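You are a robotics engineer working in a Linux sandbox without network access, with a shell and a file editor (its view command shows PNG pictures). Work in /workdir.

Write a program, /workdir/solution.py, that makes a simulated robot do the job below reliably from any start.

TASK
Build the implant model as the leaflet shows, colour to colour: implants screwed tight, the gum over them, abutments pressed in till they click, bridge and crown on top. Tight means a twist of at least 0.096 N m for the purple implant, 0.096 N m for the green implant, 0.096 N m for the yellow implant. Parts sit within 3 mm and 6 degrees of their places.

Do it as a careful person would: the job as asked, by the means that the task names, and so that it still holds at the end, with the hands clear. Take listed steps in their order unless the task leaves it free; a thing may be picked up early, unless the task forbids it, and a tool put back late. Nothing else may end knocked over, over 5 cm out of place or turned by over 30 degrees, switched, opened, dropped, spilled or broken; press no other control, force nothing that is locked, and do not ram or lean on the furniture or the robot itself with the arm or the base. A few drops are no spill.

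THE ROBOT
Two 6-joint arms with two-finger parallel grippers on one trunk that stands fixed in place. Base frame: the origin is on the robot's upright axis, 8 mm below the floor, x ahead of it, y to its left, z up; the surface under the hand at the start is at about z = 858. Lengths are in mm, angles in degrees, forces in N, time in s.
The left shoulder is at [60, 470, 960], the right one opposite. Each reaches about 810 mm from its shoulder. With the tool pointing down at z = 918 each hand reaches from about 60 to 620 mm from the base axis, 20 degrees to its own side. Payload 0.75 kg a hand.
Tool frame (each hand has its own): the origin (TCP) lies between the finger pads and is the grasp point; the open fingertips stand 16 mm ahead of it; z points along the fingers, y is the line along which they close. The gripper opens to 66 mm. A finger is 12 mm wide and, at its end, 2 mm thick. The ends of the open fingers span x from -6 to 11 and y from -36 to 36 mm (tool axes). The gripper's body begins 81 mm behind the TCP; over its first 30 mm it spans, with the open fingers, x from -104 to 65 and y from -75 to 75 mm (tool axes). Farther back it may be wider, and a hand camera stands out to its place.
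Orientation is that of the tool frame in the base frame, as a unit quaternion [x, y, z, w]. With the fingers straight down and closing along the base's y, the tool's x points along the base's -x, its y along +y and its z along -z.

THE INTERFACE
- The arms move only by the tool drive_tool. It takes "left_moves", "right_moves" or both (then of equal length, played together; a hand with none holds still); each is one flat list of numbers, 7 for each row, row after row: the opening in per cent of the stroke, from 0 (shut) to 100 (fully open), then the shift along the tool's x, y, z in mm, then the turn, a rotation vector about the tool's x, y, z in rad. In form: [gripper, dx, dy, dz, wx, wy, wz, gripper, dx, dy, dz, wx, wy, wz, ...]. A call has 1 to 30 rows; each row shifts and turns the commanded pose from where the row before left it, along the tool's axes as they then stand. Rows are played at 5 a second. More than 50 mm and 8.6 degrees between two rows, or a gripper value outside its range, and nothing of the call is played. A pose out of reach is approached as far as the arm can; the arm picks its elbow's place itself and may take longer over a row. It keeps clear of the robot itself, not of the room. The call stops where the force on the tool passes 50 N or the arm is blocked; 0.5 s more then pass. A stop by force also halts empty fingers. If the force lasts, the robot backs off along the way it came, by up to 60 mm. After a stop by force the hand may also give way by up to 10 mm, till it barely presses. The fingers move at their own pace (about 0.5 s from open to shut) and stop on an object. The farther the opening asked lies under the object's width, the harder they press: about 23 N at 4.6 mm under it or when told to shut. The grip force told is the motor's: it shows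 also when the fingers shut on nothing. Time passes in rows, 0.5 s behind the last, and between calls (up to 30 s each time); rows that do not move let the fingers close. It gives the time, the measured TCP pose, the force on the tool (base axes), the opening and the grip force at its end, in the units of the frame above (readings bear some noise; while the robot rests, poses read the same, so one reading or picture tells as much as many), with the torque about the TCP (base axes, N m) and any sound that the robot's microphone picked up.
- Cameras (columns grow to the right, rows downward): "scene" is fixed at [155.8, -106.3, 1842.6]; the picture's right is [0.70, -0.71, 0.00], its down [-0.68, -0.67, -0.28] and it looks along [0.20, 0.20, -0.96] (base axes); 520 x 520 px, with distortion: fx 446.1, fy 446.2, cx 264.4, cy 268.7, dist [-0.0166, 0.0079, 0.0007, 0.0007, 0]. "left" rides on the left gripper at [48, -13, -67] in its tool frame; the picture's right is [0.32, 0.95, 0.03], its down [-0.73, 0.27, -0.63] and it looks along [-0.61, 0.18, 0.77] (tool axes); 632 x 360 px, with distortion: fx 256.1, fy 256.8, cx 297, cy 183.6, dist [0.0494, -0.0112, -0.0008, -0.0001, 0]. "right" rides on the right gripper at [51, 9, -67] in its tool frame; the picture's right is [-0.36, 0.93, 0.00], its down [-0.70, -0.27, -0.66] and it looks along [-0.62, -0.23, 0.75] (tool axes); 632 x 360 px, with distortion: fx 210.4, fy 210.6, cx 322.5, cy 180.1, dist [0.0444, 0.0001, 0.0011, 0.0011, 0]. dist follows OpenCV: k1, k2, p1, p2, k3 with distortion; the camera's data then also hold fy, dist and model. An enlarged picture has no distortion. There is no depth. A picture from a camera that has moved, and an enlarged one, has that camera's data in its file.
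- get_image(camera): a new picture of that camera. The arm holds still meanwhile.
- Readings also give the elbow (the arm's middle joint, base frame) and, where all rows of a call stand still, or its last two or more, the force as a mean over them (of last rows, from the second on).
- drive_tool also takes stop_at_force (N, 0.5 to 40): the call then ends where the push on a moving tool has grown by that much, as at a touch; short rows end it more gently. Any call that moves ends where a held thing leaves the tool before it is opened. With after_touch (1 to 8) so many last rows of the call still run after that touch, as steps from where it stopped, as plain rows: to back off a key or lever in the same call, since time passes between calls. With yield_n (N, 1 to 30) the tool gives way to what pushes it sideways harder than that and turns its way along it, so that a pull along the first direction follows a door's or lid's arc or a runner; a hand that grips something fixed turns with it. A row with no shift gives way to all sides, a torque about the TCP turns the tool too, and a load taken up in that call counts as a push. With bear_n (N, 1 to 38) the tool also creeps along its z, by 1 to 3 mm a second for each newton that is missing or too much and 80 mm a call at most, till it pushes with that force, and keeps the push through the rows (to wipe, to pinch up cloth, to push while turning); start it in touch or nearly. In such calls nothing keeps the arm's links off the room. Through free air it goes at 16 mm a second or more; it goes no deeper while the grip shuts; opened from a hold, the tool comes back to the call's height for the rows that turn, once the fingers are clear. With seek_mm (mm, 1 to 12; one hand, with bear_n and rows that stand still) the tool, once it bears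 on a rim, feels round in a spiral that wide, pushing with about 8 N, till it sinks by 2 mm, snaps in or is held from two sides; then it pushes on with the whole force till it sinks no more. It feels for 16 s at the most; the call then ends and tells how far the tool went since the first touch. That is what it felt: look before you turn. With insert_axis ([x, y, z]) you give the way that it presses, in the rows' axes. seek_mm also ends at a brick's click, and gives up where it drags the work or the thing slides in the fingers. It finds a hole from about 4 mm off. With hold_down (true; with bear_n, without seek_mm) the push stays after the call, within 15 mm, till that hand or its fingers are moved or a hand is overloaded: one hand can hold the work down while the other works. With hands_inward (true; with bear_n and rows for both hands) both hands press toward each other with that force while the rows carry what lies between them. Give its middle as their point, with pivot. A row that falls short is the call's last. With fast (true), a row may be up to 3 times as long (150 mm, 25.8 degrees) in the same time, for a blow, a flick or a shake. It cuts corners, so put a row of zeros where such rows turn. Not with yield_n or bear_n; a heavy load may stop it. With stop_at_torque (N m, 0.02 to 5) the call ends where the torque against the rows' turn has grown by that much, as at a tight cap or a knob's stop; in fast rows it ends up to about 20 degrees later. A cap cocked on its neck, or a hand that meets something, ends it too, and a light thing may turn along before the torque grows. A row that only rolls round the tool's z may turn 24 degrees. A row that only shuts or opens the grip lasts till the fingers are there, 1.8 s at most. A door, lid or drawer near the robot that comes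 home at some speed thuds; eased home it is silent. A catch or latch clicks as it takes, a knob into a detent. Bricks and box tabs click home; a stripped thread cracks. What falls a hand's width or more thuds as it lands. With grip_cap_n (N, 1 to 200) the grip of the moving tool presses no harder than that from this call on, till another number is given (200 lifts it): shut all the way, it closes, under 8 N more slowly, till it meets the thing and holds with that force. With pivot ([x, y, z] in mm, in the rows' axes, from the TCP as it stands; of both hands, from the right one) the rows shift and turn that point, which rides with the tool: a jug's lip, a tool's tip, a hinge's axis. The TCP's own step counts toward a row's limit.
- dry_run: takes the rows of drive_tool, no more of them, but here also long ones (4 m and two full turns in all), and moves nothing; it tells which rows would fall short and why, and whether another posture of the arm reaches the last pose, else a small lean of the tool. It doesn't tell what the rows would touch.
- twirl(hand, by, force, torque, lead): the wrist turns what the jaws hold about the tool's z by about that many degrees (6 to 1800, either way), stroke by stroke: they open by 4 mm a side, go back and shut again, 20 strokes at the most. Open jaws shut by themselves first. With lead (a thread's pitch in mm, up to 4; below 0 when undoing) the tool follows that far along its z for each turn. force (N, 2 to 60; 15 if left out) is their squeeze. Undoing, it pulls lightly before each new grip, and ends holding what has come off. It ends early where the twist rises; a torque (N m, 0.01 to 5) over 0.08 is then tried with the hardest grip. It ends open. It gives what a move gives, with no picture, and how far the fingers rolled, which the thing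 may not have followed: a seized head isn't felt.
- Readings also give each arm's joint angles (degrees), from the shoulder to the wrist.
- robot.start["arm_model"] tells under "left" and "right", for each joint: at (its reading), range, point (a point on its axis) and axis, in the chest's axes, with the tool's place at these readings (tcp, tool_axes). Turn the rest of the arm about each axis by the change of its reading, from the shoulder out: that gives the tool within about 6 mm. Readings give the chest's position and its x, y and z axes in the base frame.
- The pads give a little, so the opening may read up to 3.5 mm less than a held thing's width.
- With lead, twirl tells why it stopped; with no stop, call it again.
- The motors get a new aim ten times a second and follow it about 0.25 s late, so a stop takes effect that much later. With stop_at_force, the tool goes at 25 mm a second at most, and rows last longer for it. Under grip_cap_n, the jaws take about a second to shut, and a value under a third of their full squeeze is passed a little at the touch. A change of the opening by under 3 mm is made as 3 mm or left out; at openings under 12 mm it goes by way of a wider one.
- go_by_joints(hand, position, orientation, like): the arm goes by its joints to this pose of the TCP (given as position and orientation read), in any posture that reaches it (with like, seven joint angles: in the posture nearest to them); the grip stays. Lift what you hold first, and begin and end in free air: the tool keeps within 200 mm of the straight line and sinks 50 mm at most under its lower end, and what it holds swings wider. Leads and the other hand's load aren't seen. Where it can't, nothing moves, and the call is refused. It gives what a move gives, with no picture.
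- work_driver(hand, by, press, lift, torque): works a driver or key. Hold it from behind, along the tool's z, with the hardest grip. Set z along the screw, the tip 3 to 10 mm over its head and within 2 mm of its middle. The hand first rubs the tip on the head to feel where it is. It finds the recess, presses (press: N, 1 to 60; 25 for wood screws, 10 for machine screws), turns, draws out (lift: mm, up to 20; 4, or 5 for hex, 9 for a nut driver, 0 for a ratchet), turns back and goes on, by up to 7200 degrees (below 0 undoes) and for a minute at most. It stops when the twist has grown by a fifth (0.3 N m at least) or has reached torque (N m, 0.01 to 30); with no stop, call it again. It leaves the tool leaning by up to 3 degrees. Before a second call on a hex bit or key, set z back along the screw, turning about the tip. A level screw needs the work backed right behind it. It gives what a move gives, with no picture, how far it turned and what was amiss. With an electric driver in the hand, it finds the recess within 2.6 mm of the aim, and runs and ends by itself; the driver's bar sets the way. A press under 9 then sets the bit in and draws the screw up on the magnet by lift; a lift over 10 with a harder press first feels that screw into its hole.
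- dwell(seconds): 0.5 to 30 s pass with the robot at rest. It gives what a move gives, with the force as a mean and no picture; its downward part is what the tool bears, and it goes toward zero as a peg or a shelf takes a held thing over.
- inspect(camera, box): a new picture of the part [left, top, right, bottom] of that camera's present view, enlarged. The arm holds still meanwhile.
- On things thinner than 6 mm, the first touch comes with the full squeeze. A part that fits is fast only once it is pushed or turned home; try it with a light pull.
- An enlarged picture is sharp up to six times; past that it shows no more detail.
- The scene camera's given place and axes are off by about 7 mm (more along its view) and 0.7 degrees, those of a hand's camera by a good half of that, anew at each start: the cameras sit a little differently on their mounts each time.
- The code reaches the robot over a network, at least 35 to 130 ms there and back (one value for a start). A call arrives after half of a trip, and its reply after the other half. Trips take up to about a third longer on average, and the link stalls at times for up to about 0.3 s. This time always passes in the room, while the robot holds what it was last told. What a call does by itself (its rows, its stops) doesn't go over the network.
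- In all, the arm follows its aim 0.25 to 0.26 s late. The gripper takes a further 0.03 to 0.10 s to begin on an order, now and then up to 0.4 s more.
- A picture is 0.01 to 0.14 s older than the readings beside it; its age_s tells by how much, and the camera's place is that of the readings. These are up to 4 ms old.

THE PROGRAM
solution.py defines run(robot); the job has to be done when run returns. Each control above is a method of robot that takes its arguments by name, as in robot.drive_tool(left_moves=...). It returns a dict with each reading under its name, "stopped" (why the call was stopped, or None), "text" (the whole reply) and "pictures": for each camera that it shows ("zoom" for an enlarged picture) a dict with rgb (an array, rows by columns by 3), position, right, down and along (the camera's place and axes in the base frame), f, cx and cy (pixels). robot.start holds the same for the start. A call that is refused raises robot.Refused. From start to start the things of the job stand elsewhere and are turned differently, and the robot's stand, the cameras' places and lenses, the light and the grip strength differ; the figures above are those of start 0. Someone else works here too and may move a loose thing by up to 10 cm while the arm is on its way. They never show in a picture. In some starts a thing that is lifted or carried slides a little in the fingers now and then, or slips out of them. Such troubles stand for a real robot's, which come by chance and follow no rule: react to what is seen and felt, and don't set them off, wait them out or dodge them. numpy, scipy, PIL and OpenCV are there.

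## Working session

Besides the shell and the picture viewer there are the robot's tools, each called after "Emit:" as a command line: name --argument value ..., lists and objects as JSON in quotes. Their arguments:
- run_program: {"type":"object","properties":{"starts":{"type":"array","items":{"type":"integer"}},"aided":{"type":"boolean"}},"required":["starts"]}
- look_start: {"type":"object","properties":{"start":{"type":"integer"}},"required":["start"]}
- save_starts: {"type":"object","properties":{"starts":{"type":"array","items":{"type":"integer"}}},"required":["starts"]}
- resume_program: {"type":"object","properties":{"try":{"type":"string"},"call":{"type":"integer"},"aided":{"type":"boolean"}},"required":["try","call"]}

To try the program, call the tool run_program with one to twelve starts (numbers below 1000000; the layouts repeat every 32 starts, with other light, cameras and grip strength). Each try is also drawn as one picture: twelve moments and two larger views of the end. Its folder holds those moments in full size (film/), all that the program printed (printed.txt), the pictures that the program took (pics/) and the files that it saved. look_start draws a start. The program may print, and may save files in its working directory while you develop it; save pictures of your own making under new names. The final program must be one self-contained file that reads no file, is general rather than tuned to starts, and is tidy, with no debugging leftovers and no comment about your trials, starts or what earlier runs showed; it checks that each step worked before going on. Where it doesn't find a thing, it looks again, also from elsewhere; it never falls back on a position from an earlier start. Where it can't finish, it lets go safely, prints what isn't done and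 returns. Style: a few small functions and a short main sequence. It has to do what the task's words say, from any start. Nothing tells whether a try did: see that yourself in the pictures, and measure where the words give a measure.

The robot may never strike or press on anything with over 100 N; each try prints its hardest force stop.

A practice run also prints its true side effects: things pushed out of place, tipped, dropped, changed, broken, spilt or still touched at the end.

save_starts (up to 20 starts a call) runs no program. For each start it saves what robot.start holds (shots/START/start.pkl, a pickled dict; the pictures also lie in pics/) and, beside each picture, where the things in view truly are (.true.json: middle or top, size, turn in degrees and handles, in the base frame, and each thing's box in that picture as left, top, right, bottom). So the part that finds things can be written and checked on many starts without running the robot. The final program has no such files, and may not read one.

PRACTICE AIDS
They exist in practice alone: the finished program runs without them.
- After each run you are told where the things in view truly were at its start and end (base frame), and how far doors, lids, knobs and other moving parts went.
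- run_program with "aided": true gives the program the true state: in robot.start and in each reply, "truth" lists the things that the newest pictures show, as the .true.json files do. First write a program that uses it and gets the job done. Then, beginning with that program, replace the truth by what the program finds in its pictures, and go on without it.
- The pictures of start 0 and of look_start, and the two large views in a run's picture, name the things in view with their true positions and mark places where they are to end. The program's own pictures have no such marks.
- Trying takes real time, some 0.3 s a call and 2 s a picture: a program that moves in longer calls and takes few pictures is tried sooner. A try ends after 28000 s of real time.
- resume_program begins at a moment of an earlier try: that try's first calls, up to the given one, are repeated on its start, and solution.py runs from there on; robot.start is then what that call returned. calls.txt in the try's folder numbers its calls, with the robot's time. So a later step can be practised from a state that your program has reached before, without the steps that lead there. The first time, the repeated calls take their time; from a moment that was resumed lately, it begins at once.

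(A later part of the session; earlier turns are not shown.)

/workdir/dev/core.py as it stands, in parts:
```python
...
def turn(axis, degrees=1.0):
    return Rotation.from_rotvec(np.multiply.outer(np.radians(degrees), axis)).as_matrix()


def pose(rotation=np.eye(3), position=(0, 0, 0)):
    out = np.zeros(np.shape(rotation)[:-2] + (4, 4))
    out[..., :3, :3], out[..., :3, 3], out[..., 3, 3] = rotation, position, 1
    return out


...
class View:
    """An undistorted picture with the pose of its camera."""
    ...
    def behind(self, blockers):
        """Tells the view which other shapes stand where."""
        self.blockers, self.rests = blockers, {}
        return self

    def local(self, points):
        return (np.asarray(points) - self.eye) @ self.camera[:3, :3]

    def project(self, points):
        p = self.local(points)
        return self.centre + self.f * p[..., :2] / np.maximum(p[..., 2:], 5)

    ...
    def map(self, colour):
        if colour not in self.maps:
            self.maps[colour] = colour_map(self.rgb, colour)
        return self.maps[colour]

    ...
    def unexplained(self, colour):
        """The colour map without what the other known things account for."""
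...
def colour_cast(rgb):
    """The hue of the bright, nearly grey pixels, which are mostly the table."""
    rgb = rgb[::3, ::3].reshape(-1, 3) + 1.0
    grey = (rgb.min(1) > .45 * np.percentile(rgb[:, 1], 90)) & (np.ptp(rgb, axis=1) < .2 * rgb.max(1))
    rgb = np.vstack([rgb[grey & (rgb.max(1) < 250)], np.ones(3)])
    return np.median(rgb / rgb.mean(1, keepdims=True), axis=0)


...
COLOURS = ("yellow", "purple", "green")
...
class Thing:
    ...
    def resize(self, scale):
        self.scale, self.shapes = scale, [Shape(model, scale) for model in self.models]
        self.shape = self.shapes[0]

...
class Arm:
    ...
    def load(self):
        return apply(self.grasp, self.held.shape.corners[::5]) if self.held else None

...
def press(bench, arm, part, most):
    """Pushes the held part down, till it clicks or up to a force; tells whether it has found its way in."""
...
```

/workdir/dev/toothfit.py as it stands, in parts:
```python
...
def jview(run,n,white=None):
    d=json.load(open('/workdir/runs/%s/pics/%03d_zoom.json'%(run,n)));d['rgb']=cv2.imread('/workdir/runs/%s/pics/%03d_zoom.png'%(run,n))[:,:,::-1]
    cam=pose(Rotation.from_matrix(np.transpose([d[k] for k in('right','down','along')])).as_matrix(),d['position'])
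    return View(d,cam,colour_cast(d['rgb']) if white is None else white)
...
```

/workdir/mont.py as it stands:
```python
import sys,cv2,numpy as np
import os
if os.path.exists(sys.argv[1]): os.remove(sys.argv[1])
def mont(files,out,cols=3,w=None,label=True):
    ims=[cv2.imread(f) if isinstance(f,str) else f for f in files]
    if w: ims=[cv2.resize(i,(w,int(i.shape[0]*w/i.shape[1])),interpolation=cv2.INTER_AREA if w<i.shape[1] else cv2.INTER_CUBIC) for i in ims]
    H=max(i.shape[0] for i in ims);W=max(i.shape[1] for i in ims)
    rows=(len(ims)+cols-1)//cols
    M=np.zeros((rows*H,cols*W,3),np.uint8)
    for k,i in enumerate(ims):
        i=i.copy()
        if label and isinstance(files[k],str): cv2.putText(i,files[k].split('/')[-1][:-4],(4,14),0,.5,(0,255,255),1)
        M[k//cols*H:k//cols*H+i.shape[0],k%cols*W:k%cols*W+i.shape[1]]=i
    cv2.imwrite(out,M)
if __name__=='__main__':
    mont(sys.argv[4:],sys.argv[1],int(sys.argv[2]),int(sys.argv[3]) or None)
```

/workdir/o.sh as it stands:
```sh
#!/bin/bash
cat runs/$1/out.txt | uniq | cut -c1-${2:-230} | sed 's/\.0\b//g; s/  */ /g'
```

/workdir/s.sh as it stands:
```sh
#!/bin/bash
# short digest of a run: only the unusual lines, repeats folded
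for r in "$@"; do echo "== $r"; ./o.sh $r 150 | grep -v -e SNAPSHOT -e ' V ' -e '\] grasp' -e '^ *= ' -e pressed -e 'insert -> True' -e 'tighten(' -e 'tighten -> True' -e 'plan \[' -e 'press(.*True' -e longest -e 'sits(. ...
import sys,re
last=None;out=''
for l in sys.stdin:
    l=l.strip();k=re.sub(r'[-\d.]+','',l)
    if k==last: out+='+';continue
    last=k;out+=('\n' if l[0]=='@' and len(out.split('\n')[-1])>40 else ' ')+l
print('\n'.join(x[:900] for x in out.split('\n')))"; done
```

View /workdir/runs/034_start3/film.png

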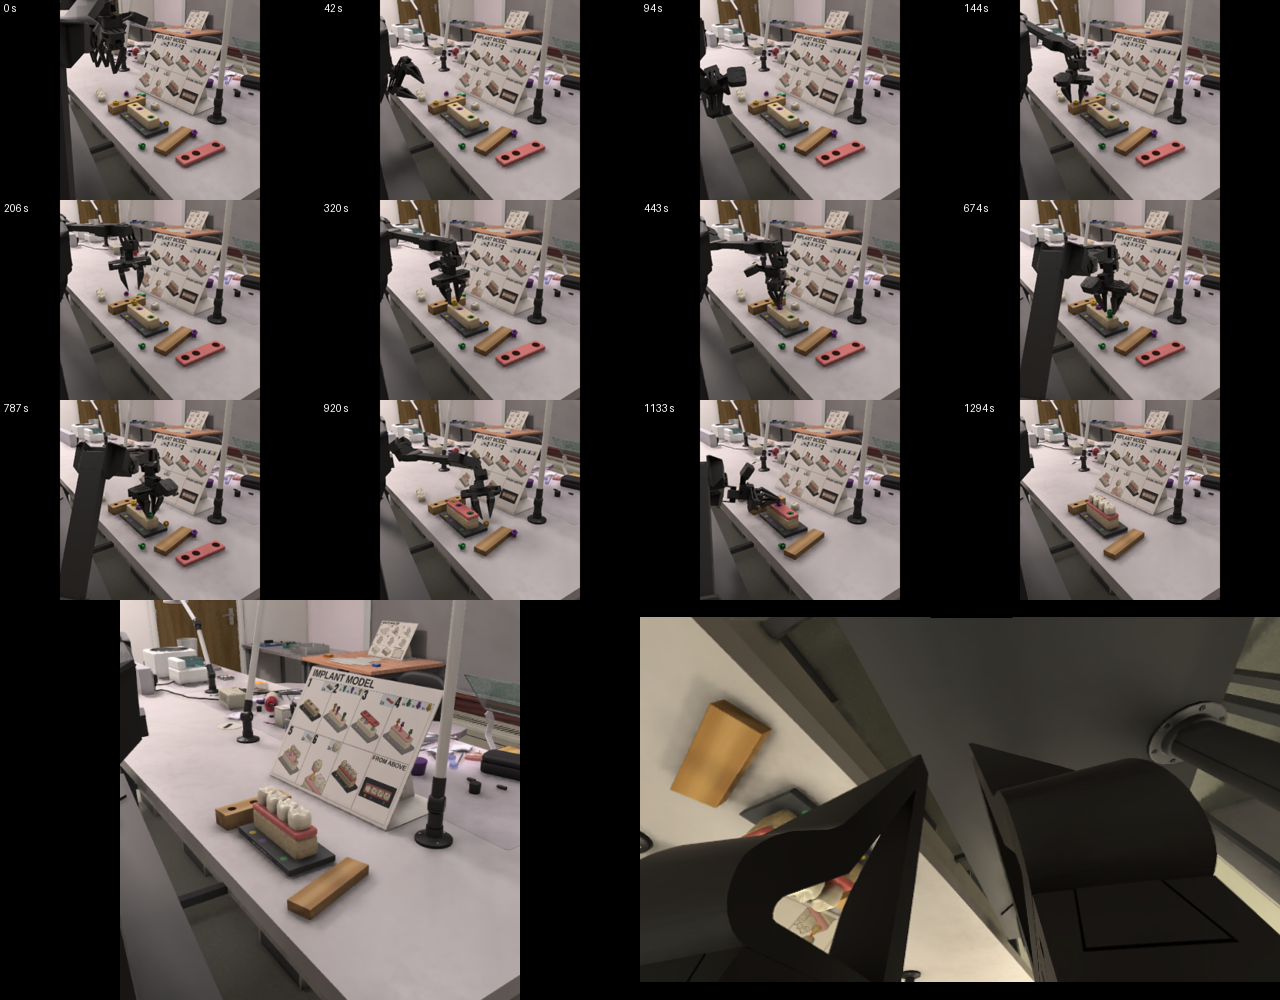

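```bash
cd /workdir && ./o.sh 034_start32 200 | sed -n '/mount(yellow abutment/,/772/p' | grep -v -e SNAPSHOT -e 'search(' | awk '!/plan/ || ++n%1==0'; ls runs/034_start32/fits | grep -e '^0[67]' | grep yellow_ab | tr '\n' ' '; ls runs/034_start32/fits | grep low_st | head -5
```

```text
[616 959s] mount(yellow abutment)
 = yellow abutment [ 533.4 -198. 865.3] t69.3/124 h102 | err [-0.5 -0.7 -9. ] true [527, -185, 872] 180 19
 [621] plan [ 533.4 -198. 865.3] t69.3/124 h102 (<-0 right [ 521. -180. 882.] t6 o27 w13> <-4.7 right [419. 77. 943.] t75 o21 w13>) GOAL 1.6s
 [623 972s] glimpse(right yellow abutment) -> False
 [625 974s] glimpse(right yellow abutment) -> False
 [627 977s] glimpse(right yellow abutment) -> False
 [629 980s] glimpse(right yellow abutment) -> False
 [629 980s] visit(right yellow abutment [ 30.1 42.2 51.7 5.8 86.2 -93.9]) -> False
 [635 992s] sweep(yellow abutment) -> True
 [635] plan [ 456.3 -239.8 885.8] t174.8/-158 h5 (<-3.4 right [ 449. -241. 882.] t25 o34 w20> <-4.4 right [531. 8. 877.] t47 o34 w20>) stage 3.6s
 [638] plan [ 455.4 -239.5 886.6] t176.3/-160 h6.3 (<-1.4 right [ 448. -240. 883.] t26 o34 w20> <-4.4 right [531. 8. 877.] t47 o34 w20>) stage 3.0s
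 [646] grasp [ 7.9 -0.2 0.3] t28.9/-180 h-1.9 18.7
 [646 1016s] set_down(<-4.4 right [531. 8. 877.] t47 o34 w20>)
 [648] grasp [ 7.7 -0.2 0.3] t28/-180 h-1.9 18.7
 = yellow abutment [530.3 0. 871.5] t104.6/86 h-108.6 | err [-0.3 -0. -6.2] true [532, 15, 867] 104 -44
 [657] plan [530.3 0. 871.5] t104.6/86 h-108.6 (<-2 left [532. 29. 872.] t37 o27 w13> <-4.8 left [432. 86. 944.] t67 o21 w13>) GOAL 1.2s
 [659] plan [530.2 0.7 870.6] t103.3/86 h-105.4 (<0.1 left [532. 29. 872.] t36 o27 w13> <-4.8 left [432. 86. 944.] t67 o21 w13>) GOAL 1.2s
 [662 1047s] descend(left [532.1 29.2 871.6] t144.2/-94 h-93.8 24.00 1.00) -> False
 [664 1050s] take_up(yellow abutment <0.1 left [532. 29. 872.] t36 o27 w13>) -> False
 = yellow abutment [530.2 0.7 870.6] t103.3/86 h-105.4 | err [-0.5 0.8 -6.9] true [532, 15, 867] 104 -44
 [669] plan [530.2 0.7 870.6] t103.3/86 h-105.4 (<-3.9 left [532. 29. 872.] t36 o27 w13> <-4.8 left [432. 86. 944.] t67 o21 w13>) GOAL 1.5s
 [671] plan [530.5 1. 870.7] t103.1/86 h-99 (<-4 left [532. 30. 872.] t36 o27 w13> <-4.8 left [432. 86. 944.] t67 o21 w13>) GOAL 1.4s
 [674 1069s] descend(left [532.5 29.5 871.8] t144.4/-94 h-93.8 24.00 1.00) -> False
 [676 1072s] take_up(yellow abutment <-4 left [532. 30. 872.] t36 o27 w13>) -> False
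 = yellow abutment [530.5 1. 870.7] t103.1/86 h-99 | err [-0.1 1.1 -6.7] true [532, 15, 867] 104 -44
 [681] plan [530.5 1. 870.7] t103.1/86 h-99 (<-8 left [532. 30. 872.] t36 o27 w13> <-0.5 left [515. 92. 872.] t35 o27 w13>) stage 2.2s
 [681] plan [530.5 1. 870.7] t103.1/86 h-99 (<-8 left [532. 30. 872.] t36 o27 w13> <-0.5 left [515. 92. 872.] t35 o27 w13>) stage 3.5s
 [683] plan [530.3 0.7 870.6] t103.2/86 h-103.7 (<-7.9 left [532. 29. 872.] t36 o27 w13> <-0.5 left [515. 92. 872.] t35 o27 w13>) stage 3.1s
 [686 1094s] descend(left [532.1 29.2 871.6] t144.3/-94 h-93.8 24.00 1.00) -> False
 [688 1097s] take_up(yellow abutment <-7.9 left [532. 29. 872.] t36 o27 w13>) -> False
 = yellow abutment [530.3 0.7 870.6] t103.2/86 h-103.7 | err [-0.4 0.8 -6.8] true [532, 15, 867] 104 -44
 [693] plan [530.3 0.7 870.6] t103.2/86 h-103.7 (<-6.3 left [532. 24. 875.] t36 o27 w13> <-6.6 left [418. 76. 938.] t68 o21 w13>) GOAL 2.3s
 [695] plan [532.1 0.3 871. ] t104.6/86 h-107 (<-4.2 left [534. 24. 875.] t37 o27 w13> <-6.6 left [418. 76. 938.] t68 o21 w13>) GOAL 1.8s
 [704] grasp [-14.9 0.2 19.2] t113.8/0 h-7.8 11.3
 [704 1125s] insert(yellow abutment <-6.6 left [418. 76. 938.] t68 o21 w13>)
 [708] grasp [-16.7 0.9 23.6] t114.2/0 h-7.6 11.3
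 [708] hold 0.86 [-2. 1. 4. 0. 0. 0.]
 [713 1140s] press(left yellow abutment 6) -> True
 pressed 6 713 tool [414.6 74. 945.6] t113.7/30 h29 lag [ 0.1 0.6 0.2 -1.3 -0.8 -0.1] w 11.3 F [-5.9, 10.9, 12.4] [0.06, -0.02, 0.11] [0.4 0.8 9. ] t0.6/-7 h132.8
 insert -> True
 [717] low score sits 0.49
 [717 1145s] sits(left yellow abutment) -> False
 sits [-9.4 2. 9.3] t0.9/9 h132.8
 = yellow abutment [419.7 84.8 940.1] t128.9/5 h175.7 | err [ 0.5 0. -9.7] true [430, 87, 934] 33 12
 [723] plan [419.7 84.8 940.1] t128.9/5 h175.7 (<-8.7 left [424. 85. 945.] t1 o34 w20> <-5 left [564. 279. 878.] t24 o34 w20>) stage 3.5s
 [723] plan [419.7 84.8 940.1] t128.9/5 h175.7 (<-8.7 left [424. 85. 945.] t1 o34 w20> <-5 left [564. 279. 878.] t24 o34 w20>) stage 4.0s
 [726] plan [437.8 81.5 949.1] t146.3/135 h-6.7 (<-5.3 left [433. 86. 949.] t34 o34 w20> <-3.2 left [565. 293. 876.] t10 o34 w20>) stage 2.6s
 [728 1168s] glimpse(left yellow abutment) -> False
 [730 1170s] glimpse(left yellow abutment) -> False
 [732 1172s] glimpse(left yellow abutment) -> False
 [734 1175s] glimpse(left yellow abutment) -> False
 [734 1175s] visit(left yellow abutment [-46.1 15. 90.9 1.8 40.7 -2.7]) -> False
0623_yellow_abutment.jpg 0625_yellow_abutment.jpg 0627_yellow_abutment.jpg 0629_yellow_abutment.jpg 0635_yellow_abutment.jpg 0638_yellow_abutment.jpg 0646_yellow_abutment.jpg 0648_yellow_abutment.jpg 0657_yellow_abutment.jpg 0659_yellow_abutment.jpg 0671_yellow_abutment.jpg 0683_yellow_abutment.jpg 0695_yellow_abutment.jpg 0704_yellow_abutment.jpg 0708_yellow_abutment.jpg 0717_yellow_abutment.jpg 0723_yellow_abutment.jpg 0725_yellow_abutment.jpg 0728_yellow_abutment.jpg 0730_yellow_abutment.jpg 0732_yellow_abutment.jpg 0734_yellow_abutment.jpg 0067_low_stand.jpg
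0068_low_stand.jpg
0105_low_stand.jpg
0108_low_stand.jpg
0111_low_stand.jpg
```

```bash
cd /workdir && awk '($1>=658 && $1<=664) || ($1>=696 && $1<=716)' runs/034_start32/moves.txt | cut -c1-140; f=runs/034_start32/fits; python mont.py tmp/m.png 4 320 $f/0623_yellow_abutment.jpg $f/0638_yellow_abutment.jpg $f/0659_yellow_abutment.jpg $f/0704_yellow_abutment.jpg $f/0708_yellow_abutment.jpg $f/0717_yellow_abutment.jpg $f/0723_yellow_abutment.jpg $f/0725_yellow_abutment.jpg $f/0728_yellow_abutment.jpg $f/0730_yellow_abutment.jpg $f/0732_yellow_abutment.jpg $f/0068_low_stand.jpg
```

```text
658 follow travel l [533.9, 30.9, 910.4] [ 33.3  54.7  38.4  34.7  70.4 112.6] 26.9 F [-12.9, 8.6, 1.0] [0.23, 0.15, -0.18]
660 follow travel l [533.1, 32.2, 896.1] [ 33.5  55.2  39.7  33.7  69.3 112.7] 26.9 F [5.6, -3.1, 4.9] [0.05, 0.26, -0.19]
661 nudge settle l [534.9, 29.4, 898.4] [ 33.5  55.1  39.7  34.4  68.5 111.3] 26.9 F [-5.9, 3.0, -1.7] [0.08, -0.02, 0.01]
662 follow descend l [534.4, 29.9, 888.3] [ 33.5  56.2  39.3  34.2  68.7 111.3] 26.9 F [-16.2, 10.5, 11.0] [1.64, -0.05, 0.08]
663 grip let_go l [534.4, 29.9, 888.3] [ 33.5  56.2  39.3  34.2  68.7 111.3] 26.9 F [-16.7, 11.7, 11.3] [1.67, -0.06, 0.1]
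664 follow dip l [537.6, 28.8, 928.7] [ 33.5  52.6  39.3  34.1  68.6 111.2] 26.9 F [16.5, -10.7, -0.7] [0.05, 0.08, -0.08]
696 follow travel l [534.5, 26.3, 897.8] [ 33.7  56.4  37.3  34.3  69.8 -67. ] 26.9 F [13.1, -9.0, 0.9] [0.16, 0.05, -0.06]
697 nudge settle l [536.3, 24.5, 900.6] [ 33.7  55.9  38.   34.8  68.5 -68.3] 26.9 F [19.9, -12.3, -1.2] [0.17, 0.1, -0.1]
698 follow descend l [534.8, 25.8, 878.9] [ 33.7  57.8  38.1  34.7  68.4 -68.4] 26.9 F [-17.9, 12.2, 3.2] [0.11, -0.14, -0.02]
699 nudge settle l [535.1, 25.1, 878.7] [ 33.6  57.8  38.4  35.4  68.  -68.5] 26.5 F [19.0, -9.5, 6.2] [0.28, 0.13, -0.18]
700 nudge settle l [534.9, 25.2, 878.7] [ 33.6  57.7  38.6  35.6  67.9 -68.6] 26.9 F [21.8, -11.8, 5.3] [0.21, 0.1, -0.13]
701 nudge settle l [535.1, 25.2, 878.7] [ 33.5  57.5  39.3  36.   67.4 -69.2] 26.5 F [19.6, -10.4, 5.8] [0.25, 0.18, -0.18]
702 grip take_up l [535.3, 25.2, 878.8] [ 33.5  57.5  39.3  36.   67.3 -69.2] 11.3 F [2.4, -2.0, 1.0] [-0.07, 0.0, 0.04]
703 follow rise l [535.6, 26.4, 915.4] [ 33.5  56.8  33.4  34.2  73.  -65. ] 11.3 F [-3.0, 1.7, -6.8] [-0.2, -0.17, 0.14]
705 follow travel l [340.2, 20.5, 963.6] [ 74.5  39.4  62.3 -48.8  88.7 -52.1] 11.3 F [-1.2, 6.9, 0.4] [-0.2, -0.06, -0.19]
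707 follow travel l [417.5, 78.5, 974.0] [ 67.4  39.5  69.1 -64.2  88.4 -66.3] 11.3 F [3.1, -10.2, 1.7] [0.06, 0.1, 0.27]
709 follow insert l [413.6, 79.5, 949.8] [ 67.7  42.   69.4 -63.6  88.9 -66.4] 11.3 F [0.2, 1.0, 3.2] [-0.07, -0.03, -0.18]
710 nudge settle l [414.9, 78.2, 951.3] [ 67.7  41.8  69.4 -63.9  88.5 -66.3] 11.3 F [3.6, -8.5, -5.2] [0.11, 0.07, 0.27]
711 follow dip l [415.2, 77.9, 944.8] [ 67.7  42.7  69.4 -64.2  88.4 -66.4] 11.3 F [-4.4, 8.4, 6.3] [-0.19, 0.07, -0.22]
712 push press l [415.1, 77.9, 944.7] [ 67.7  42.7  69.4 -64.3  88.5 -66.3] 11.3 F [-3.4, 5.3, 9.9] [0.1, -0.14, 0.19]
713 push press l [415.2, 77.8, 944.7] [ 67.7  42.8  69.4 -64.4  88.5 -66.4] 11.3 F [-5.9, 10.9, 12.4] [0.06, -0.02, 0.11]
714 ease insert l [415.3, 77.9, 944.8] [ 67.7  42.7  69.4 -64.4  88.5 -66.4] 11.3 F [3.2, -6.9, -0.9] [0.06, 0.04, 0.1]
715 grip let_go l [415.3, 77.9, 944.8] [ 67.7  42.7  69.4 -64.4  88.5 -66.3] 21.4 F [-1.8, 6.4, -1.2] [-0.02, -0.05, -0.12]
716 follow dip l [415.3, 78.1, 980.3] [ 67.7  38.6  69.4 -64.3  88.5 -66.4] 21.4 F [2.3, -4.8, -3.9] [-0.06, -0.03, -0.11]
```

View /workdir/tmp/m.png

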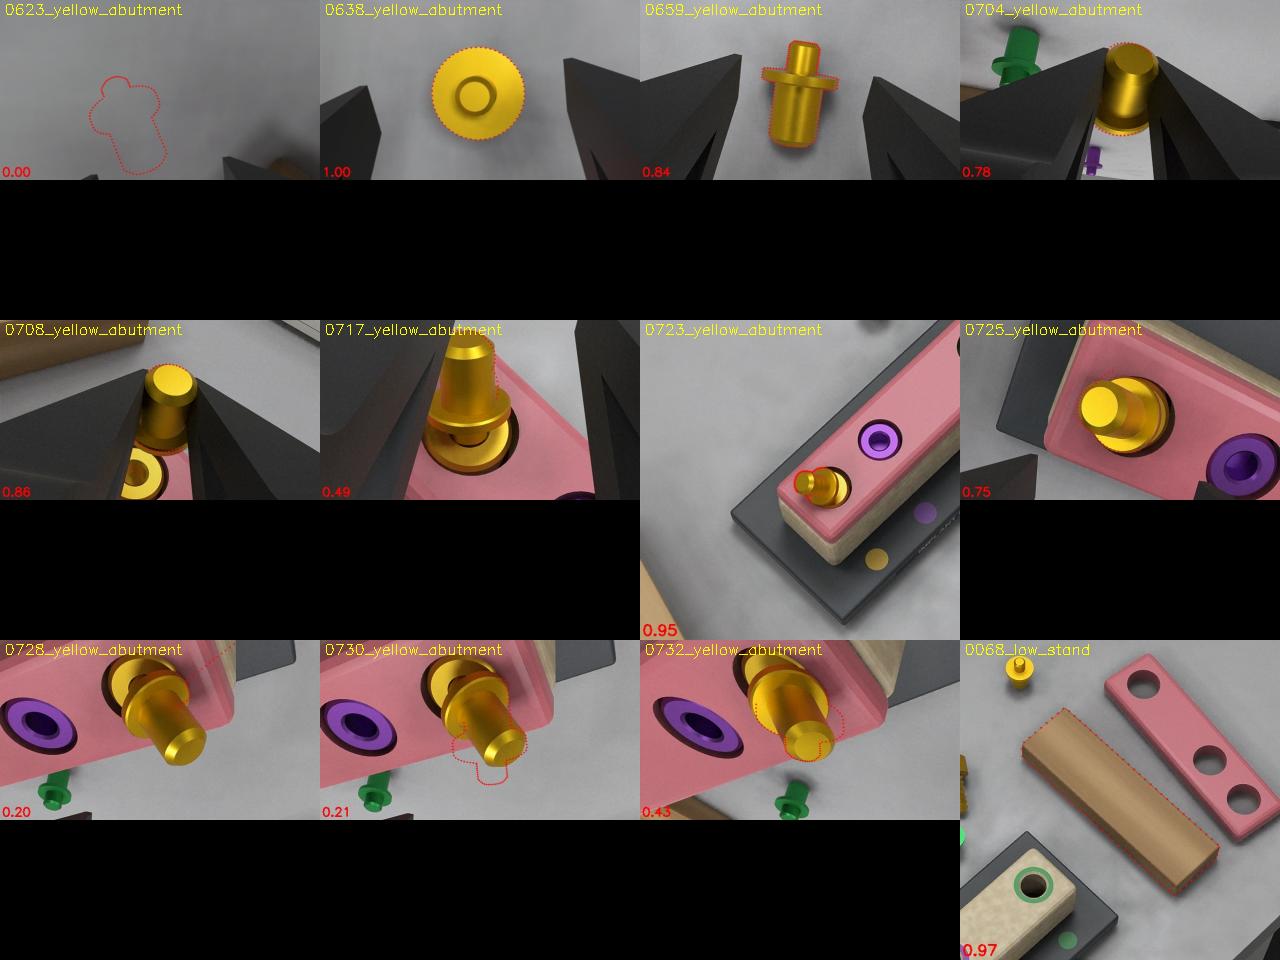

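```bash
cd /workdir && grep -h "= .* stand" runs/034_*/out.txt | cut -c1-150; ls runs/034_start32/fits | grep stand | head -14 | tr '\n' ' '; f=runs/034_start32/fits; python mont.py tmp/m.png 5 256 $(ls $f/*stand.jpg | head -10); grep -c "stand scene" runs/034_*/out.txt | tr '\n' ' '
```

```text
  = tall stand [451.8  64.8 873.9] t88.4/76 h166.1 | err [-1.3  0.6  0. ] true [457.0, 81.0, 874.0] 90 -21.0
  = low stand [ 395.3 -256.2  850.4] t0.0/-169 h-174.9 | err [ 1.   0.4 -0.1] true [394.0, -257.0, 860.0] 0 -85.0
  = tall stand [386.1 139.8 856.3] t0.5/-135 h-167.3
  = low stand [ 435.6 -169.7  856.1] t0.3/-149 h-153.5
  = tall stand [ 412.5 -118.3  881.2] t90.4/-102 h-11.8 | err [ -67.6 -329.9    1. ] true [477.0, 196.0, 880.0] 90 64.0
  = low stand None | err None true [409.0, -140.0, 867.0] 180 -101.0
  = tall stand [367.1  22.  859.5] t0.8/120 h-179.6 | err [ 1.7 -0.5  0.7] true [372.0, 24.0, 875.0] 0 -89.0
  = low stand [ 372.3 -306.5  859.1] t0.3/-157 h176.5 | err [-3.  -0.3  0.6] true [382.0, -305.0, 867.0] 0 -93.0
  = tall stand [381.6 113.1 858.7] t0.9/-98 h176.8 | err [ 0.9 -0.4  0.7] true [379.0, 116.0, 874.0] 0 -93.0
  = low stand [ 386.6 -207.6  880.6] t90.0/85 h175.3 | err [-1.3  1.4  0. ] true [387.0, -197.0, 880.0] 90 -121.0
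  = tall stand [406.7 123.4 854.3] t0.2/155 h-165.5 | err [ 2.2 -0.2  0.5] true [406.0, 129.0, 870.0] 0 -75.0
  = low stand [ 493.4 -181.8  854.3] t0.2/-26 h-163.8 | err [-1.   0.5  0. ] true [496.0, -177.0, 863.0] 0 -73.0
  = tall stand None | err None true [493.0, 29.0, 861.0] 0 -112.0
  = low stand [ 420.8 -285.8  845.8] t0.3/71 h-1.7 | err [1.2 1.2 0. ] true [426.0, -292.0, 853.0] 0 -92.0
  = tall stand [487.6  79.7 843.7] t0.4/-173 h-177.8 | err [ 1.8 -0.3  1.1] true [486.0, 84.0, 859.0] 0 -87.0
  = low stand [ 531.8 -251.7  843.3] t0.1/-137 h-172.7 | err [-1.8 -0.7  0.7] true [534.0, -247.0, 851.0] 0 -82.0
  = tall stand [387.3 204.8 858.2] t0.7/104 h4.5 | err [-0.7 -0.7  0.3] true [388.0, 204.0, 874.0] 0 -85.0
  = low stand [ 441.6 -152.4  858.1] t0.2/178 h159.6 | err [-1.3  0.9  0.6] true [443.0, -155.0, 866.0] 0 -110.0
  = tall stand [485.5 141.7 878.1] t91.7/79 h169.2 | err [-0.9 -0.3  0.6] true [493.0, 157.0, 877.0] 90 -156.0
  = low stand [ 450.4 -175.4  855. ] t0.3/154 h-3.3 | err [0.8 0.3 0.3] true [453.0, -177.0, 864.0] 0 -94.0
  = tall stand [416.2 238.8 883.5] t90.3/-74 h15.6 | err [ 0.2 -0.6  0.1] true [416.0, 225.0, 882.0] 90 22.0
  = low stand [ 436.3 -101.4  860.7] t0.5/99 h-3.3 | err [-0.3  0.7  0.9] true [432.0, -100.0, 868.0] 0 -93.0
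  = tall stand [432.2  27.2 845.8] t0.3/145 h-166.9 | err [ 2.4 -0.9  0.5] true [432.0, 31.0, 861.0] 0 -76.0
  = low stand [ 477.6 -301.4  845.6] t0.1/63 h-175.1 | err [-1.2  0.5 -0.2] true [481.0, -299.0, 854.0] 0 -85.0
0067_low_stand.jpg 0067_tall_stand.jpg 0068_low_stand.jpg 0068_tall_stand.jpg 0105_low_stand.jpg 0108_low_stand.jpg 0111_low_stand.jpg 0111_tall_stand.jpg runs/034_start21/out.txt:0 runs/034_start3/out.txt:0 runs/034_start32/out.txt:13 runs/034_start33/out.txt:0 runs/034_start34/out.txt:0 runs/034_start37/out.txt:0 runs/034_start38/out.txt:1 runs/034_start40/out.txt:0 runs/034_start42/out.txt:0 runs/034_start45/out.txt:0 runs/034_start46/out.txt:0 runs/034_start50/out.txt:0 
```

View /workdir/tmp/m.png

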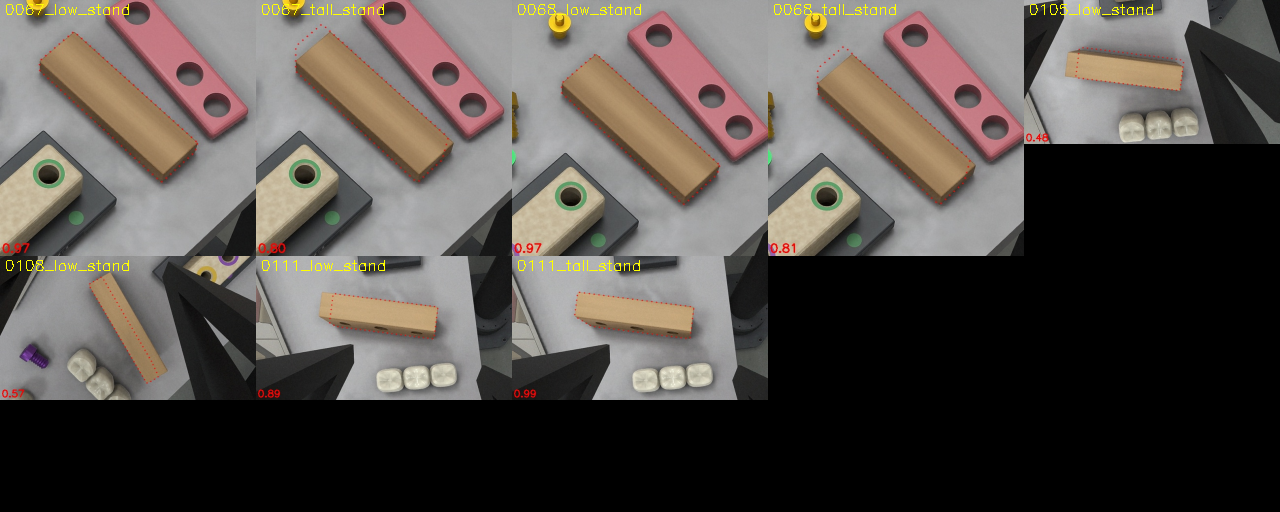

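```bash
cd /workdir && ls runs/034_start32/pics | sed -n 55,75p | tr '\n' ' '; cat dev/toothfit.py | head -20
```

```text
057_zoom.json 057_zoom.png 061_zoom.json 061_zoom.png 064_zoom.json 064_zoom.png 066_zoom.json 066_zoom.png 068_zoom.json 068_zoom.png 071_zoom.json 071_zoom.png 073_zoom.json 073_zoom.png 077_zoom.json 077_zoom.png 078_zoom.json 078_zoom.png 079_zoom.json 079_zoom.png 080_zoom.json from off import *
import json
from scipy.sparse import lil_matrix
def jview(run,n,white=None):
    d=json.load(open('/workdir/runs/%s/pics/%03d_zoom.json'%(run,n)));d['rgb']=cv2.imread('/workdir/runs/%s/pics/%03d_zoom.png'%(run,n))[:,:,::-1]
    cam=pose(Rotation.from_matrix(np.transpose([d[k] for k in('right','down','along')])).as_matrix(),d['position'])
    return View(d,cam,colour_cast(d['rgb']) if white is None else white)
def pview(f):
    d=pickle.load(open(f,'rb'));v=View(dict(rgb=d['rgb'],f=d['f'],cx=d['centre'][0],cy=d['centre'][1]),d['camera'],1)
    return v.behind([(Shape(m),pl) for m,pl in d['blockers']]),d
def halves(rings,squareness,cusps,x=0):
    for side in (0,1):
        a=np.radians(np.linspace(-99,99,23)+180*side+90*(cusps==2))
        r=(abs(np.cos(a))**squareness+abs(np.sin(a))**squareness)**(-1/squareness)
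        yield np.vstack([np.c_[x+hx*r*np.cos(a),hy*r*np.sin(a),z-w*np.cos(cusps*a)] for z,hx,hy,w in rings]),'ivory'
def model(kind,p):
    rings=[(0,p[0],p[1],0),(5,p[2],p[3],0),(12,p[4],p[5],0),(19,p[6],p[7],0),(p[8],p[9],p[10],p[11]),(p[12],p[13],p[14],p[15])]
    return [h for x in ((-42,0,42) if kind=='bridge' else (0,)) for h in halves(rings,p[16],4 if kind=='bridge' else 2,x)]
def bundle(kind,p,obs,rounds=4):
    p0=p.copy()
```

```bash
cd /workdir/dev && python -u - <<'EOF'
from toothfit import *
ims=[]
for run in ('034_start32','034_start38'):
    b=load(run,0);t=pickle.load(open(glob.glob('../runs/%s/state_*'%run)[0],'rb'))['T']['implant stand']['centre']
    for f in sorted(glob.glob('../runs/%s/pics/0*_zoom.json'%run))[20:]:
        v=jview(run,int(f[-13:-10]),np.median(b.scene.whites,axis=0))
        if v.eye[2]>1500 and v.f<1000:
            u=v.project(np.array(t)).astype(int);sl=np.s_[max(u[1]-100,0):u[1]+100,max(u[0]-100,0):u[0]+100]
            r,g,bb=v.rgb[u[1]-3:u[1]+4,u[0]-3:u[0]+4].mean((0,1));print(f,r,g,bb,'warm',(min(r,g)-bb)/(g+15),'red',(r-g)/(r+15),np.median(b.scene.whites,axis=0)*100)
            v.behind([(x.shape,x.place) for x in(b.jaw,b.things['leaflet'])])
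            ims.append(np.hstack([cv2.resize(np.uint8(np.clip(x[sl],0,255)),(200,200)) for x in(v.rgb[:,:,::-1],np.dstack([v.map('wood')*255]*3),np.dstack([v.unexplained('wood')*255]*3))]));break
cv2.imwrite('../tmp/m.png',np.hstack(ims))
EOF
```

```text
../runs/034_start32/pics/077_zoom.json 186.7938 157.86534 117.51869 warm 0.2333993 red 0.1433565 [ 98.1 103.   99.1]
../runs/034_start38/pics/079_zoom.json 135.0426 112.06505 79.48474 warm 0.25640652 red 0.1531402 [108.7  97.2  94.2]
```

View /workdir/tmp/m.png

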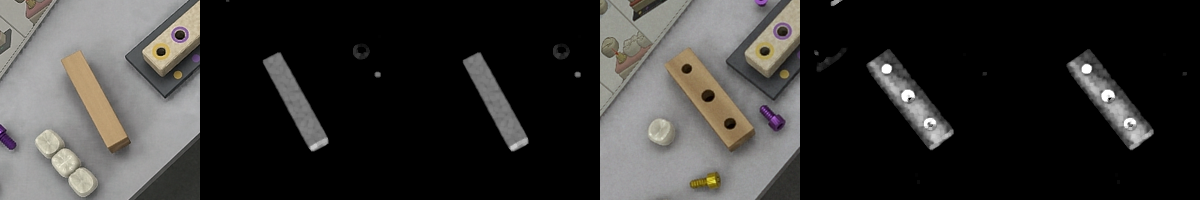

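Emit:
save_starts --starts '[64,65,66,67,68,69,70,71,72,73,74,75,76,77,78,79,80,81,82,83]'

```text
shots/64: start.pkl, pics/000_scene.true.json, pics/000_right.true.json, pics/000_left.true.json
shots/65: start.pkl, pics/000_scene.true.json, pics/000_right.true.json, pics/000_left.true.json
shots/66: start.pkl, pics/000_scene.true.json, pics/000_right.true.json, pics/000_left.true.json
shots/67: start.pkl, pics/000_scene.true.json, pics/000_right.true.json, pics/000_left.true.json
shots/68: start.pkl, pics/000_scene.true.json, pics/000_right.true.json, pics/000_left.true.json
shots/69: start.pkl, pics/000_scene.true.json, pics/000_right.true.json, pics/000_left.true.json
shots/70: start.pkl, pics/000_scene.true.json, pics/000_right.true.json, pics/000_left.true.json
shots/71: start.pkl, pics/000_scene.true.json, pics/000_right.true.json, pics/000_left.true.json
shots/72: start.pkl, pics/000_scene.true.json, pics/000_right.true.json, pics/000_left.true.json
shots/73: start.pkl, pics/000_scene.true.json, pics/000_right.true.json, pics/000_left.true.json
shots/74: start.pkl, pics/000_scene.true.json, pics/000_right.true.json, pics/000_left.true.json
shots/75: start.pkl, pics/000_scene.true.json, pics/000_right.true.json, pics/000_left.true.json
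shots/76: start.pkl, pics/000_scene.true.json, pics/000_right.true.json, pics/000_left.true.json
shots/77: start.pkl, pics/000_scene.true.json, pics/000_right.true.json, pics/000_left.true.json
shots/78: start.pkl, pics/000_scene.true.json, pics/000_right.true.json, pics/000_left.true.json
shots/79: start.pkl, pics/000_scene.true.json, pics/000_right.true.json, pics/000_left.true.json
shots/80: start.pkl, pics/000_scene.true.json, pics/000_right.true.json, pics/000_left.true.json
shots/81: start.pkl, pics/000_scene.true.json, pics/000_right.true.json, pics/000_left.true.json
shots/82: start.pkl, pics/000_scene.true.json, pics/000_right.true.json, pics/000_left.true.json
shots/83: start.pkl, pics/000_scene.true.json, pics/000_right.true.json, pics/000_left.true.json
```

Emit:
save_starts --starts '[98,99,100,101,102,103,104,105,106,107,108,109,110,111,112,113,114,115,116,117]'

```text
shots/98: start.pkl, pics/000_scene.true.json, pics/000_right.true.json, pics/000_left.true.json
shots/99: start.pkl, pics/000_scene.true.json, pics/000_right.true.json, pics/000_left.true.json
shots/100: start.pkl, pics/000_scene.true.json, pics/000_right.true.json, pics/000_left.true.json
shots/101: start.pkl, pics/000_scene.true.json, pics/000_right.true.json, pics/000_left.true.json
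shots/102: start.pkl, pics/000_scene.true.json, pics/000_right.true.json, pics/000_left.true.json
shots/103: start.pkl, pics/000_scene.true.json, pics/000_right.true.json, pics/000_left.true.json
shots/104: start.pkl, pics/000_scene.true.json, pics/000_right.true.json, pics/000_left.true.json
shots/105: start.pkl, pics/000_scene.true.json, pics/000_right.true.json, pics/000_left.true.json
shots/106: start.pkl, pics/000_scene.true.json, pics/000_right.true.json, pics/000_left.true.json
shots/107: start.pkl, pics/000_scene.true.json, pics/000_right.true.json, pics/000_left.true.json
shots/108: start.pkl, pics/000_scene.true.json, pics/000_right.true.json, pics/000_left.true.json
shots/109: start.pkl, pics/000_scene.true.json, pics/000_right.true.json, pics/000_left.true.json
shots/110: start.pkl, pics/000_scene.true.json, pics/000_right.true.json, pics/000_left.true.json
shots/111: start.pkl, pics/000_scene.true.json, pics/000_right.true.json, pics/000_left.true.json
shots/112: start.pkl, pics/000_scene.true.json, pics/000_right.true.json, pics/000_left.true.json
shots/113: start.pkl, pics/000_scene.true.json, pics/000_right.true.json, pics/000_left.true.json
shots/114: start.pkl, pics/000_scene.true.json, pics/000_right.true.json, pics/000_left.true.json
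shots/115: start.pkl, pics/000_scene.true.json, pics/000_right.true.json, pics/000_left.true.json
shots/116: start.pkl, pics/000_scene.true.json, pics/000_right.true.json, pics/000_left.true.json
shots/117: start.pkl, pics/000_scene.true.json, pics/000_right.true.json, pics/000_left.true.json
```

Emit:
save_starts --starts '[128,129,130,131,132,133,134,135,136,137,138,139,140,141,142,143,144,145,148,149]'

```text
shots/128: start.pkl, pics/000_scene.true.json, pics/000_right.true.json, pics/000_left.true.json
shots/129: start.pkl, pics/000_scene.true.json, pics/000_right.true.json, pics/000_left.true.json
shots/130: start.pkl, pics/000_scene.true.json, pics/000_right.true.json, pics/000_left.true.json
shots/131: start.pkl, pics/000_scene.true.json, pics/000_right.true.json, pics/000_left.true.json
shots/132: start.pkl, pics/000_scene.true.json, pics/000_right.true.json, pics/000_left.true.json
shots/133: start.pkl, pics/000_scene.true.json, pics/000_right.true.json, pics/000_left.true.json
shots/134: start.pkl, pics/000_scene.true.json, pics/000_right.true.json, pics/000_left.true.json
shots/135: start.pkl, pics/000_scene.true.json, pics/000_right.true.json, pics/000_left.true.json
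shots/136: start.pkl, pics/000_scene.true.json, pics/000_right.true.json, pics/000_left.true.json
shots/137: start.pkl, pics/000_scene.true.json, pics/000_right.true.json, pics/000_left.true.json
shots/138: start.pkl, pics/000_scene.true.json, pics/000_right.true.json, pics/000_left.true.json
shots/139: start.pkl, pics/000_scene.true.json, pics/000_right.true.json, pics/000_left.true.json
shots/140: start.pkl, pics/000_scene.true.json, pics/000_right.true.json, pics/000_left.true.json
shots/141: start.pkl, pics/000_scene.true.json, pics/000_right.true.json, pics/000_left.true.json
shots/142: start.pkl, pics/000_scene.true.json, pics/000_right.true.json, pics/000_left.true.json
shots/143: start.pkl, pics/000_scene.true.json, pics/000_right.true.json, pics/000_left.true.json
shots/144: start.pkl, pics/000_scene.true.json, pics/000_right.true.json, pics/000_left.true.json
shots/145: start.pkl, pics/000_scene.true.json, pics/000_right.true.json, pics/000_left.true.json
shots/148: start.pkl, pics/000_scene.true.json, pics/000_right.true.json, pics/000_left.true.json
shots/149: start.pkl, pics/000_scene.true.json, pics/000_right.true.json, pics/000_left.true.json
```

```bash
cd /workdir/dev && head -c 500 ../shots/64/pics/000_scene.true.json; cat > colstat.py <<'EOF'
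from off import *
import json
def samples():
    for d in sorted(glob.glob('/workdir/shots/*'),key=lambda d:int(d.split('/')[-1])):
        s=pickle.load(open(d+'/start.pkl','rb'));P=s['pictures']['scene'];T=json.load(open(d+'/pics/000_scene.true.json'))
        T=T['things'] if isinstance(T,dict) else T
        cam=pose(Rotation.from_matrix(np.transpose([P[k] for k in('right','down','along')])).as_matrix(),P['position'])
        v=View(P,cam,1);u=v.project(np.array([480,0,850])).astype(int)
        v=View(P,cam,colour_cast(P['rgb'][max(u[1]-150,0):u[1]+150,max(u[0]-150,0):u[0]+150]))
        yield int(d.split('/')[-1]),v,{t['name']:t for t in T}
def feats(v,p):
    u=v.project(np.array(p,float)).round().astype(int)
    r,g,b=np.median(v.rgb[u[1]-1:u[1]+2,u[0]-1:u[0]+2].reshape(-1,3),axis=0)
    return (min(r,g)-b)/(g+15),(r-g)/(r+15),g
EOF
python -u - <<'EOF'
from colstat import *
np.set_printoptions(precision=2)
S=collections.defaultdict(list);C=collections.defaultdict(list)
col={'implant stand':'wood','abutment stand':'wood','jawbone model':'bone','gum mask':'pink','dental bridge':'ivory','single crown':'ivory'}
for n,v,T in samples():
    for name,t in T.items():
        c=col.get(name,name.split()[0] if name.split()[0] in COLOURS else None)
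        if not c: continue
        l,tp,r,b=np.int32(t['box']);m=v.map(c)[max(tp,0):b+1,max(l,0):r+1]
        C[name].append(((m>.5).sum()*(v.local(np.array(t['centre']))[2]/v.f)**2,n))
        if c in('wood','bone'):
            f=feats(v,np.array(t['centre'])+turn(Z,t['yaw'])@[20*(c=='bone'),0,t['size'][2]/2]+[0,18*(c=='wood'),0]);S[c].append((*f,n))
for c,x in S.items():
    x=np.array(x);x=x[x[:,2]>70];print(c,len(x));print(np.percentile(x[:,:3],[0,2,5,10,50,90,95,98,100],axis=0).T)
for name,x in C.items(): x.sort();print(name,len(x),'median %.0f'%x[len(x)//2][0],['%.0f@%d'%y for y in x[:7]])
EOF
```

```text
{"time_s": 0.0, "things": [{"name": "gum mask", "centre": [390.0, -209.0, 865.0], "size": [160.0, 45.0, 14.0], "yaw": -19.0, "tilt": 0, "foot_top_z": [858.0, 872.0], "box": [335, 260, 386, 319]}, {"name": "single crown", "centre": [539.0, 391.0, 873.0], "size": [35.0, 35.0, 31.0], "yaw": 174.0, "tilt": 0, "foot_top_z": [858.0, 889.0], "box": [126, 128, 144, 145]}, {"name": "dental bridge", "centre": [458.0, 295.0, 873.0], "size": [118.0, 35.0, 31.0], "yaw": 167.0, "tilt": 0, "foot_top_z": [858.0Traceback (most recent call last):
  File "<stdin>", line 9, in <module>
KeyError: 'box'
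```

```bash
cd /workdir/dev && cat > colstat2.py <<'EOF'
from colstat import *
np.set_printoptions(precision=2)
S=collections.defaultdict(list);C=collections.defaultdict(list)
col={'implant stand':'wood','abutment stand':'wood','jawbone model':'bone','gum mask':'pink','dental bridge':'ivory','single crown':'ivory'}
for n,v,T in samples():
    for name,t in T.items():
        c=col.get(name,name.split()[0] if name.split()[0] in COLOURS else None)
        if not c or 'box' not in t: continue
        l,tp,r,b=np.int32(t['box']);sl=np.s_[max(tp,0):b+1,max(l,0):r+1];m=v.map(c)[sl]
        if (v.map('dark')[sl]>.5).mean()>(.3 if c=='bone' else .06): continue
        C[name].append(((m>.5).sum()*(v.local(np.array(t['centre']))[2]/v.f)**2,n))
        if c in('wood','bone'):
            r,g,b=v.rgb[sl].reshape(-1,3).T;warm=(np.minimum(r,g)-b)/(g+15);red=(r-g)/(r+15);k=(warm>.07)&(g>70)
            if k.sum()>100: S[c].append((np.median(warm[k]),np.median(red[k]),np.median(g[k]),n))
for c,x in S.items():
    x=np.array(x);print(c,len(x));print(np.percentile(x[:,:3],[0,2,5,10,50,90,95,98,100],axis=0).T)
for name,x in C.items(): x.sort();print(name,len(x),'median %.0f'%x[len(x)//2][0],*['%.0f@%d'%y for y in x[:7]])
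EOF
python -u - < colstat2.py
```

```text
Traceback (most recent call last):
  File "<stdin>", line 5, in <module>
  File "/workdir/dev/colstat.py", line 5, in samples
    s=pickle.load(open(d+'/start.pkl','rb'));P=s['pictures']['scene'];T=json.load(open(d+'/pics/000_scene.true.json'))
                                                                                  ~~~~^^^^^^^^^^^^^^^^^^^^^^^^^^^^^^^
FileNotFoundError: [Errno 2] No such file or directory: '/workdir/shots/3/pics/000_scene.true.json'
```

```bash
cd /workdir/dev && sed -i "s|^        s=pickle.load|        if not os.path.exists(d+'/pics/000_scene.true.json'): continue\n        s=pickle.load|" colstat.py && python -u - < colstat2.py
```

```text
bone 42
[[  0.12   0.12   0.12   0.13   0.14   0.16   0.17   0.17   0.17]
 [  0.02   0.02   0.03   0.04   0.06   0.07   0.07   0.07   0.08]
 [140.51 143.05 143.74 152.74 189.45 221.74 236.2  239.2  239.91]]
wood 52
[[  0.17   0.17   0.18   0.19   0.23   0.27   0.28   0.29   0.32]
 [  0.13   0.13   0.14   0.14   0.17   0.2    0.2    0.21   0.22]
 [ 86.96 108.37 123.35 129.02 143.13 170.63 174.1  177.84 198.22]]
single crown 77 median 1064 147@66 285@6 567@13 656@11 691@74 696@69 723@4
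purple implant 53 median 542 276@16 284@130 290@98 294@66 297@144 303@132 331@80
green implant 64 median 615 341@113 485@17 490@18 503@111 515@11 528@66 536@71
green abutment 65 median 279 117@83 151@113 213@12 220@129 225@71 227@137 230@64
yellow abutment 71 median 220 15@0 71@10 76@107 96@113 99@66 102@67 105@12
purple abutment 76 median 264 131@101 132@12 172@17 175@113 177@133 182@82 187@107
jawbone model 42 median 6794 4914@79 5151@66 5572@65 5622@81 5848@11 5957@111 6228@114
dental bridge 68 median 3916 1887@6 2393@81 2702@11 3114@143 3219@13 3344@114 3465@113
yellow implant 63 median 449 206@113 291@17 297@107 315@82 327@128 336@10 340@66
implant stand 16 median 5065 2127@66 2760@10 3088@130 3225@1 3304@75 3605@76 4537@77
gum mask 35 median 6468 3019@9 3600@16 3788@4 4018@144 4967@74 5172@98 5307@64
abutment stand 36 median 5926 2556@101 3184@113 3834@73 3886@107 3918@139 4274@17 4279@10
```

```bash
cd /workdir && grep -c "press(.*abutment 45) -> True" runs/0{28,30,31,34}_*/out.txt | awk -F: '{s+=$2} END {print s}'; grep -B6 "press_on(.*abutment" runs/0{28,30,31,34}_*/out.txt | grep -e pressed -e snap -e press_on | cut -c6-215; ./s.sh 034_start33 034_start37 034_start40 034_start45 | sed 's/sits \[[^]]*\] t[^ ]* h[^ ]*//g'
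```

```text
33
031_start42/out.txt-    pressed 1092 tool [368.6 -25.9 939.3] t98.4/133 h-54.7 lag [ 0.  -1.7 -0.3  0.3  0.  -0.1] w 12.0 F [-2.0, -2.4, -0.8] [-0.17, -0.23, -0.18] [-1.4  4.9 -1. ] t2.0/-157 h-119.7
031_start42/out.txt: [1103 1832s] press_on(green abutment 45) -> None
== 034_start33
 @83yi [99] hold 0.93 [ -3. 1. 5. 1. -13. -1.] 
@257pi <286 drive_tool> stopped in row 8 (left hand): the force on the tool passed its limit at 50 N (the readings are from after the stop); the commanded 
@445gi 
@616gum 
@662ya [703] glimpse(right jaw)! @726pa @759ga
@792bridge [812] hold 0.9 [-4. -0. 4. 2. -0. -2.] 
@830crown  VERDICT OK False real 2097.2524406909943
== 034_start37
 @80yi [111] low score sits 0.61 
@345pi [352] plan_aside(tall))+ 
@612gi 
@789gum 
@820ya @851pa [902] press(right purplea 45)!
@916ga [951] press(right greena 45)! @967bridge 
@1026crown  VERDICT OK False real 2181.928980588913
== 034_start40
 @78yi [100] hold 0.95 [ 3. -0. -3. -2. -3. 1.] 
@373pi 
@631gi 
@844gum 
@878ya @937pa [942] plan_aside(low))+ [974] glimpse(right jaw)!
@989ga [994] plan_aside(low))+ @1043bridge 
@1072crown  VERDICT OK False real 2388.8297579288483
== 034_start45
 @84yi 
@233pi 
@408gi 
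@546gum 
@584ya [591] plan_aside(low))+ @643pa @702ga [751] press(left greena 45)!++
@800bridge 
@830crown  VERDICT OK False real 1943.6514542102814
```

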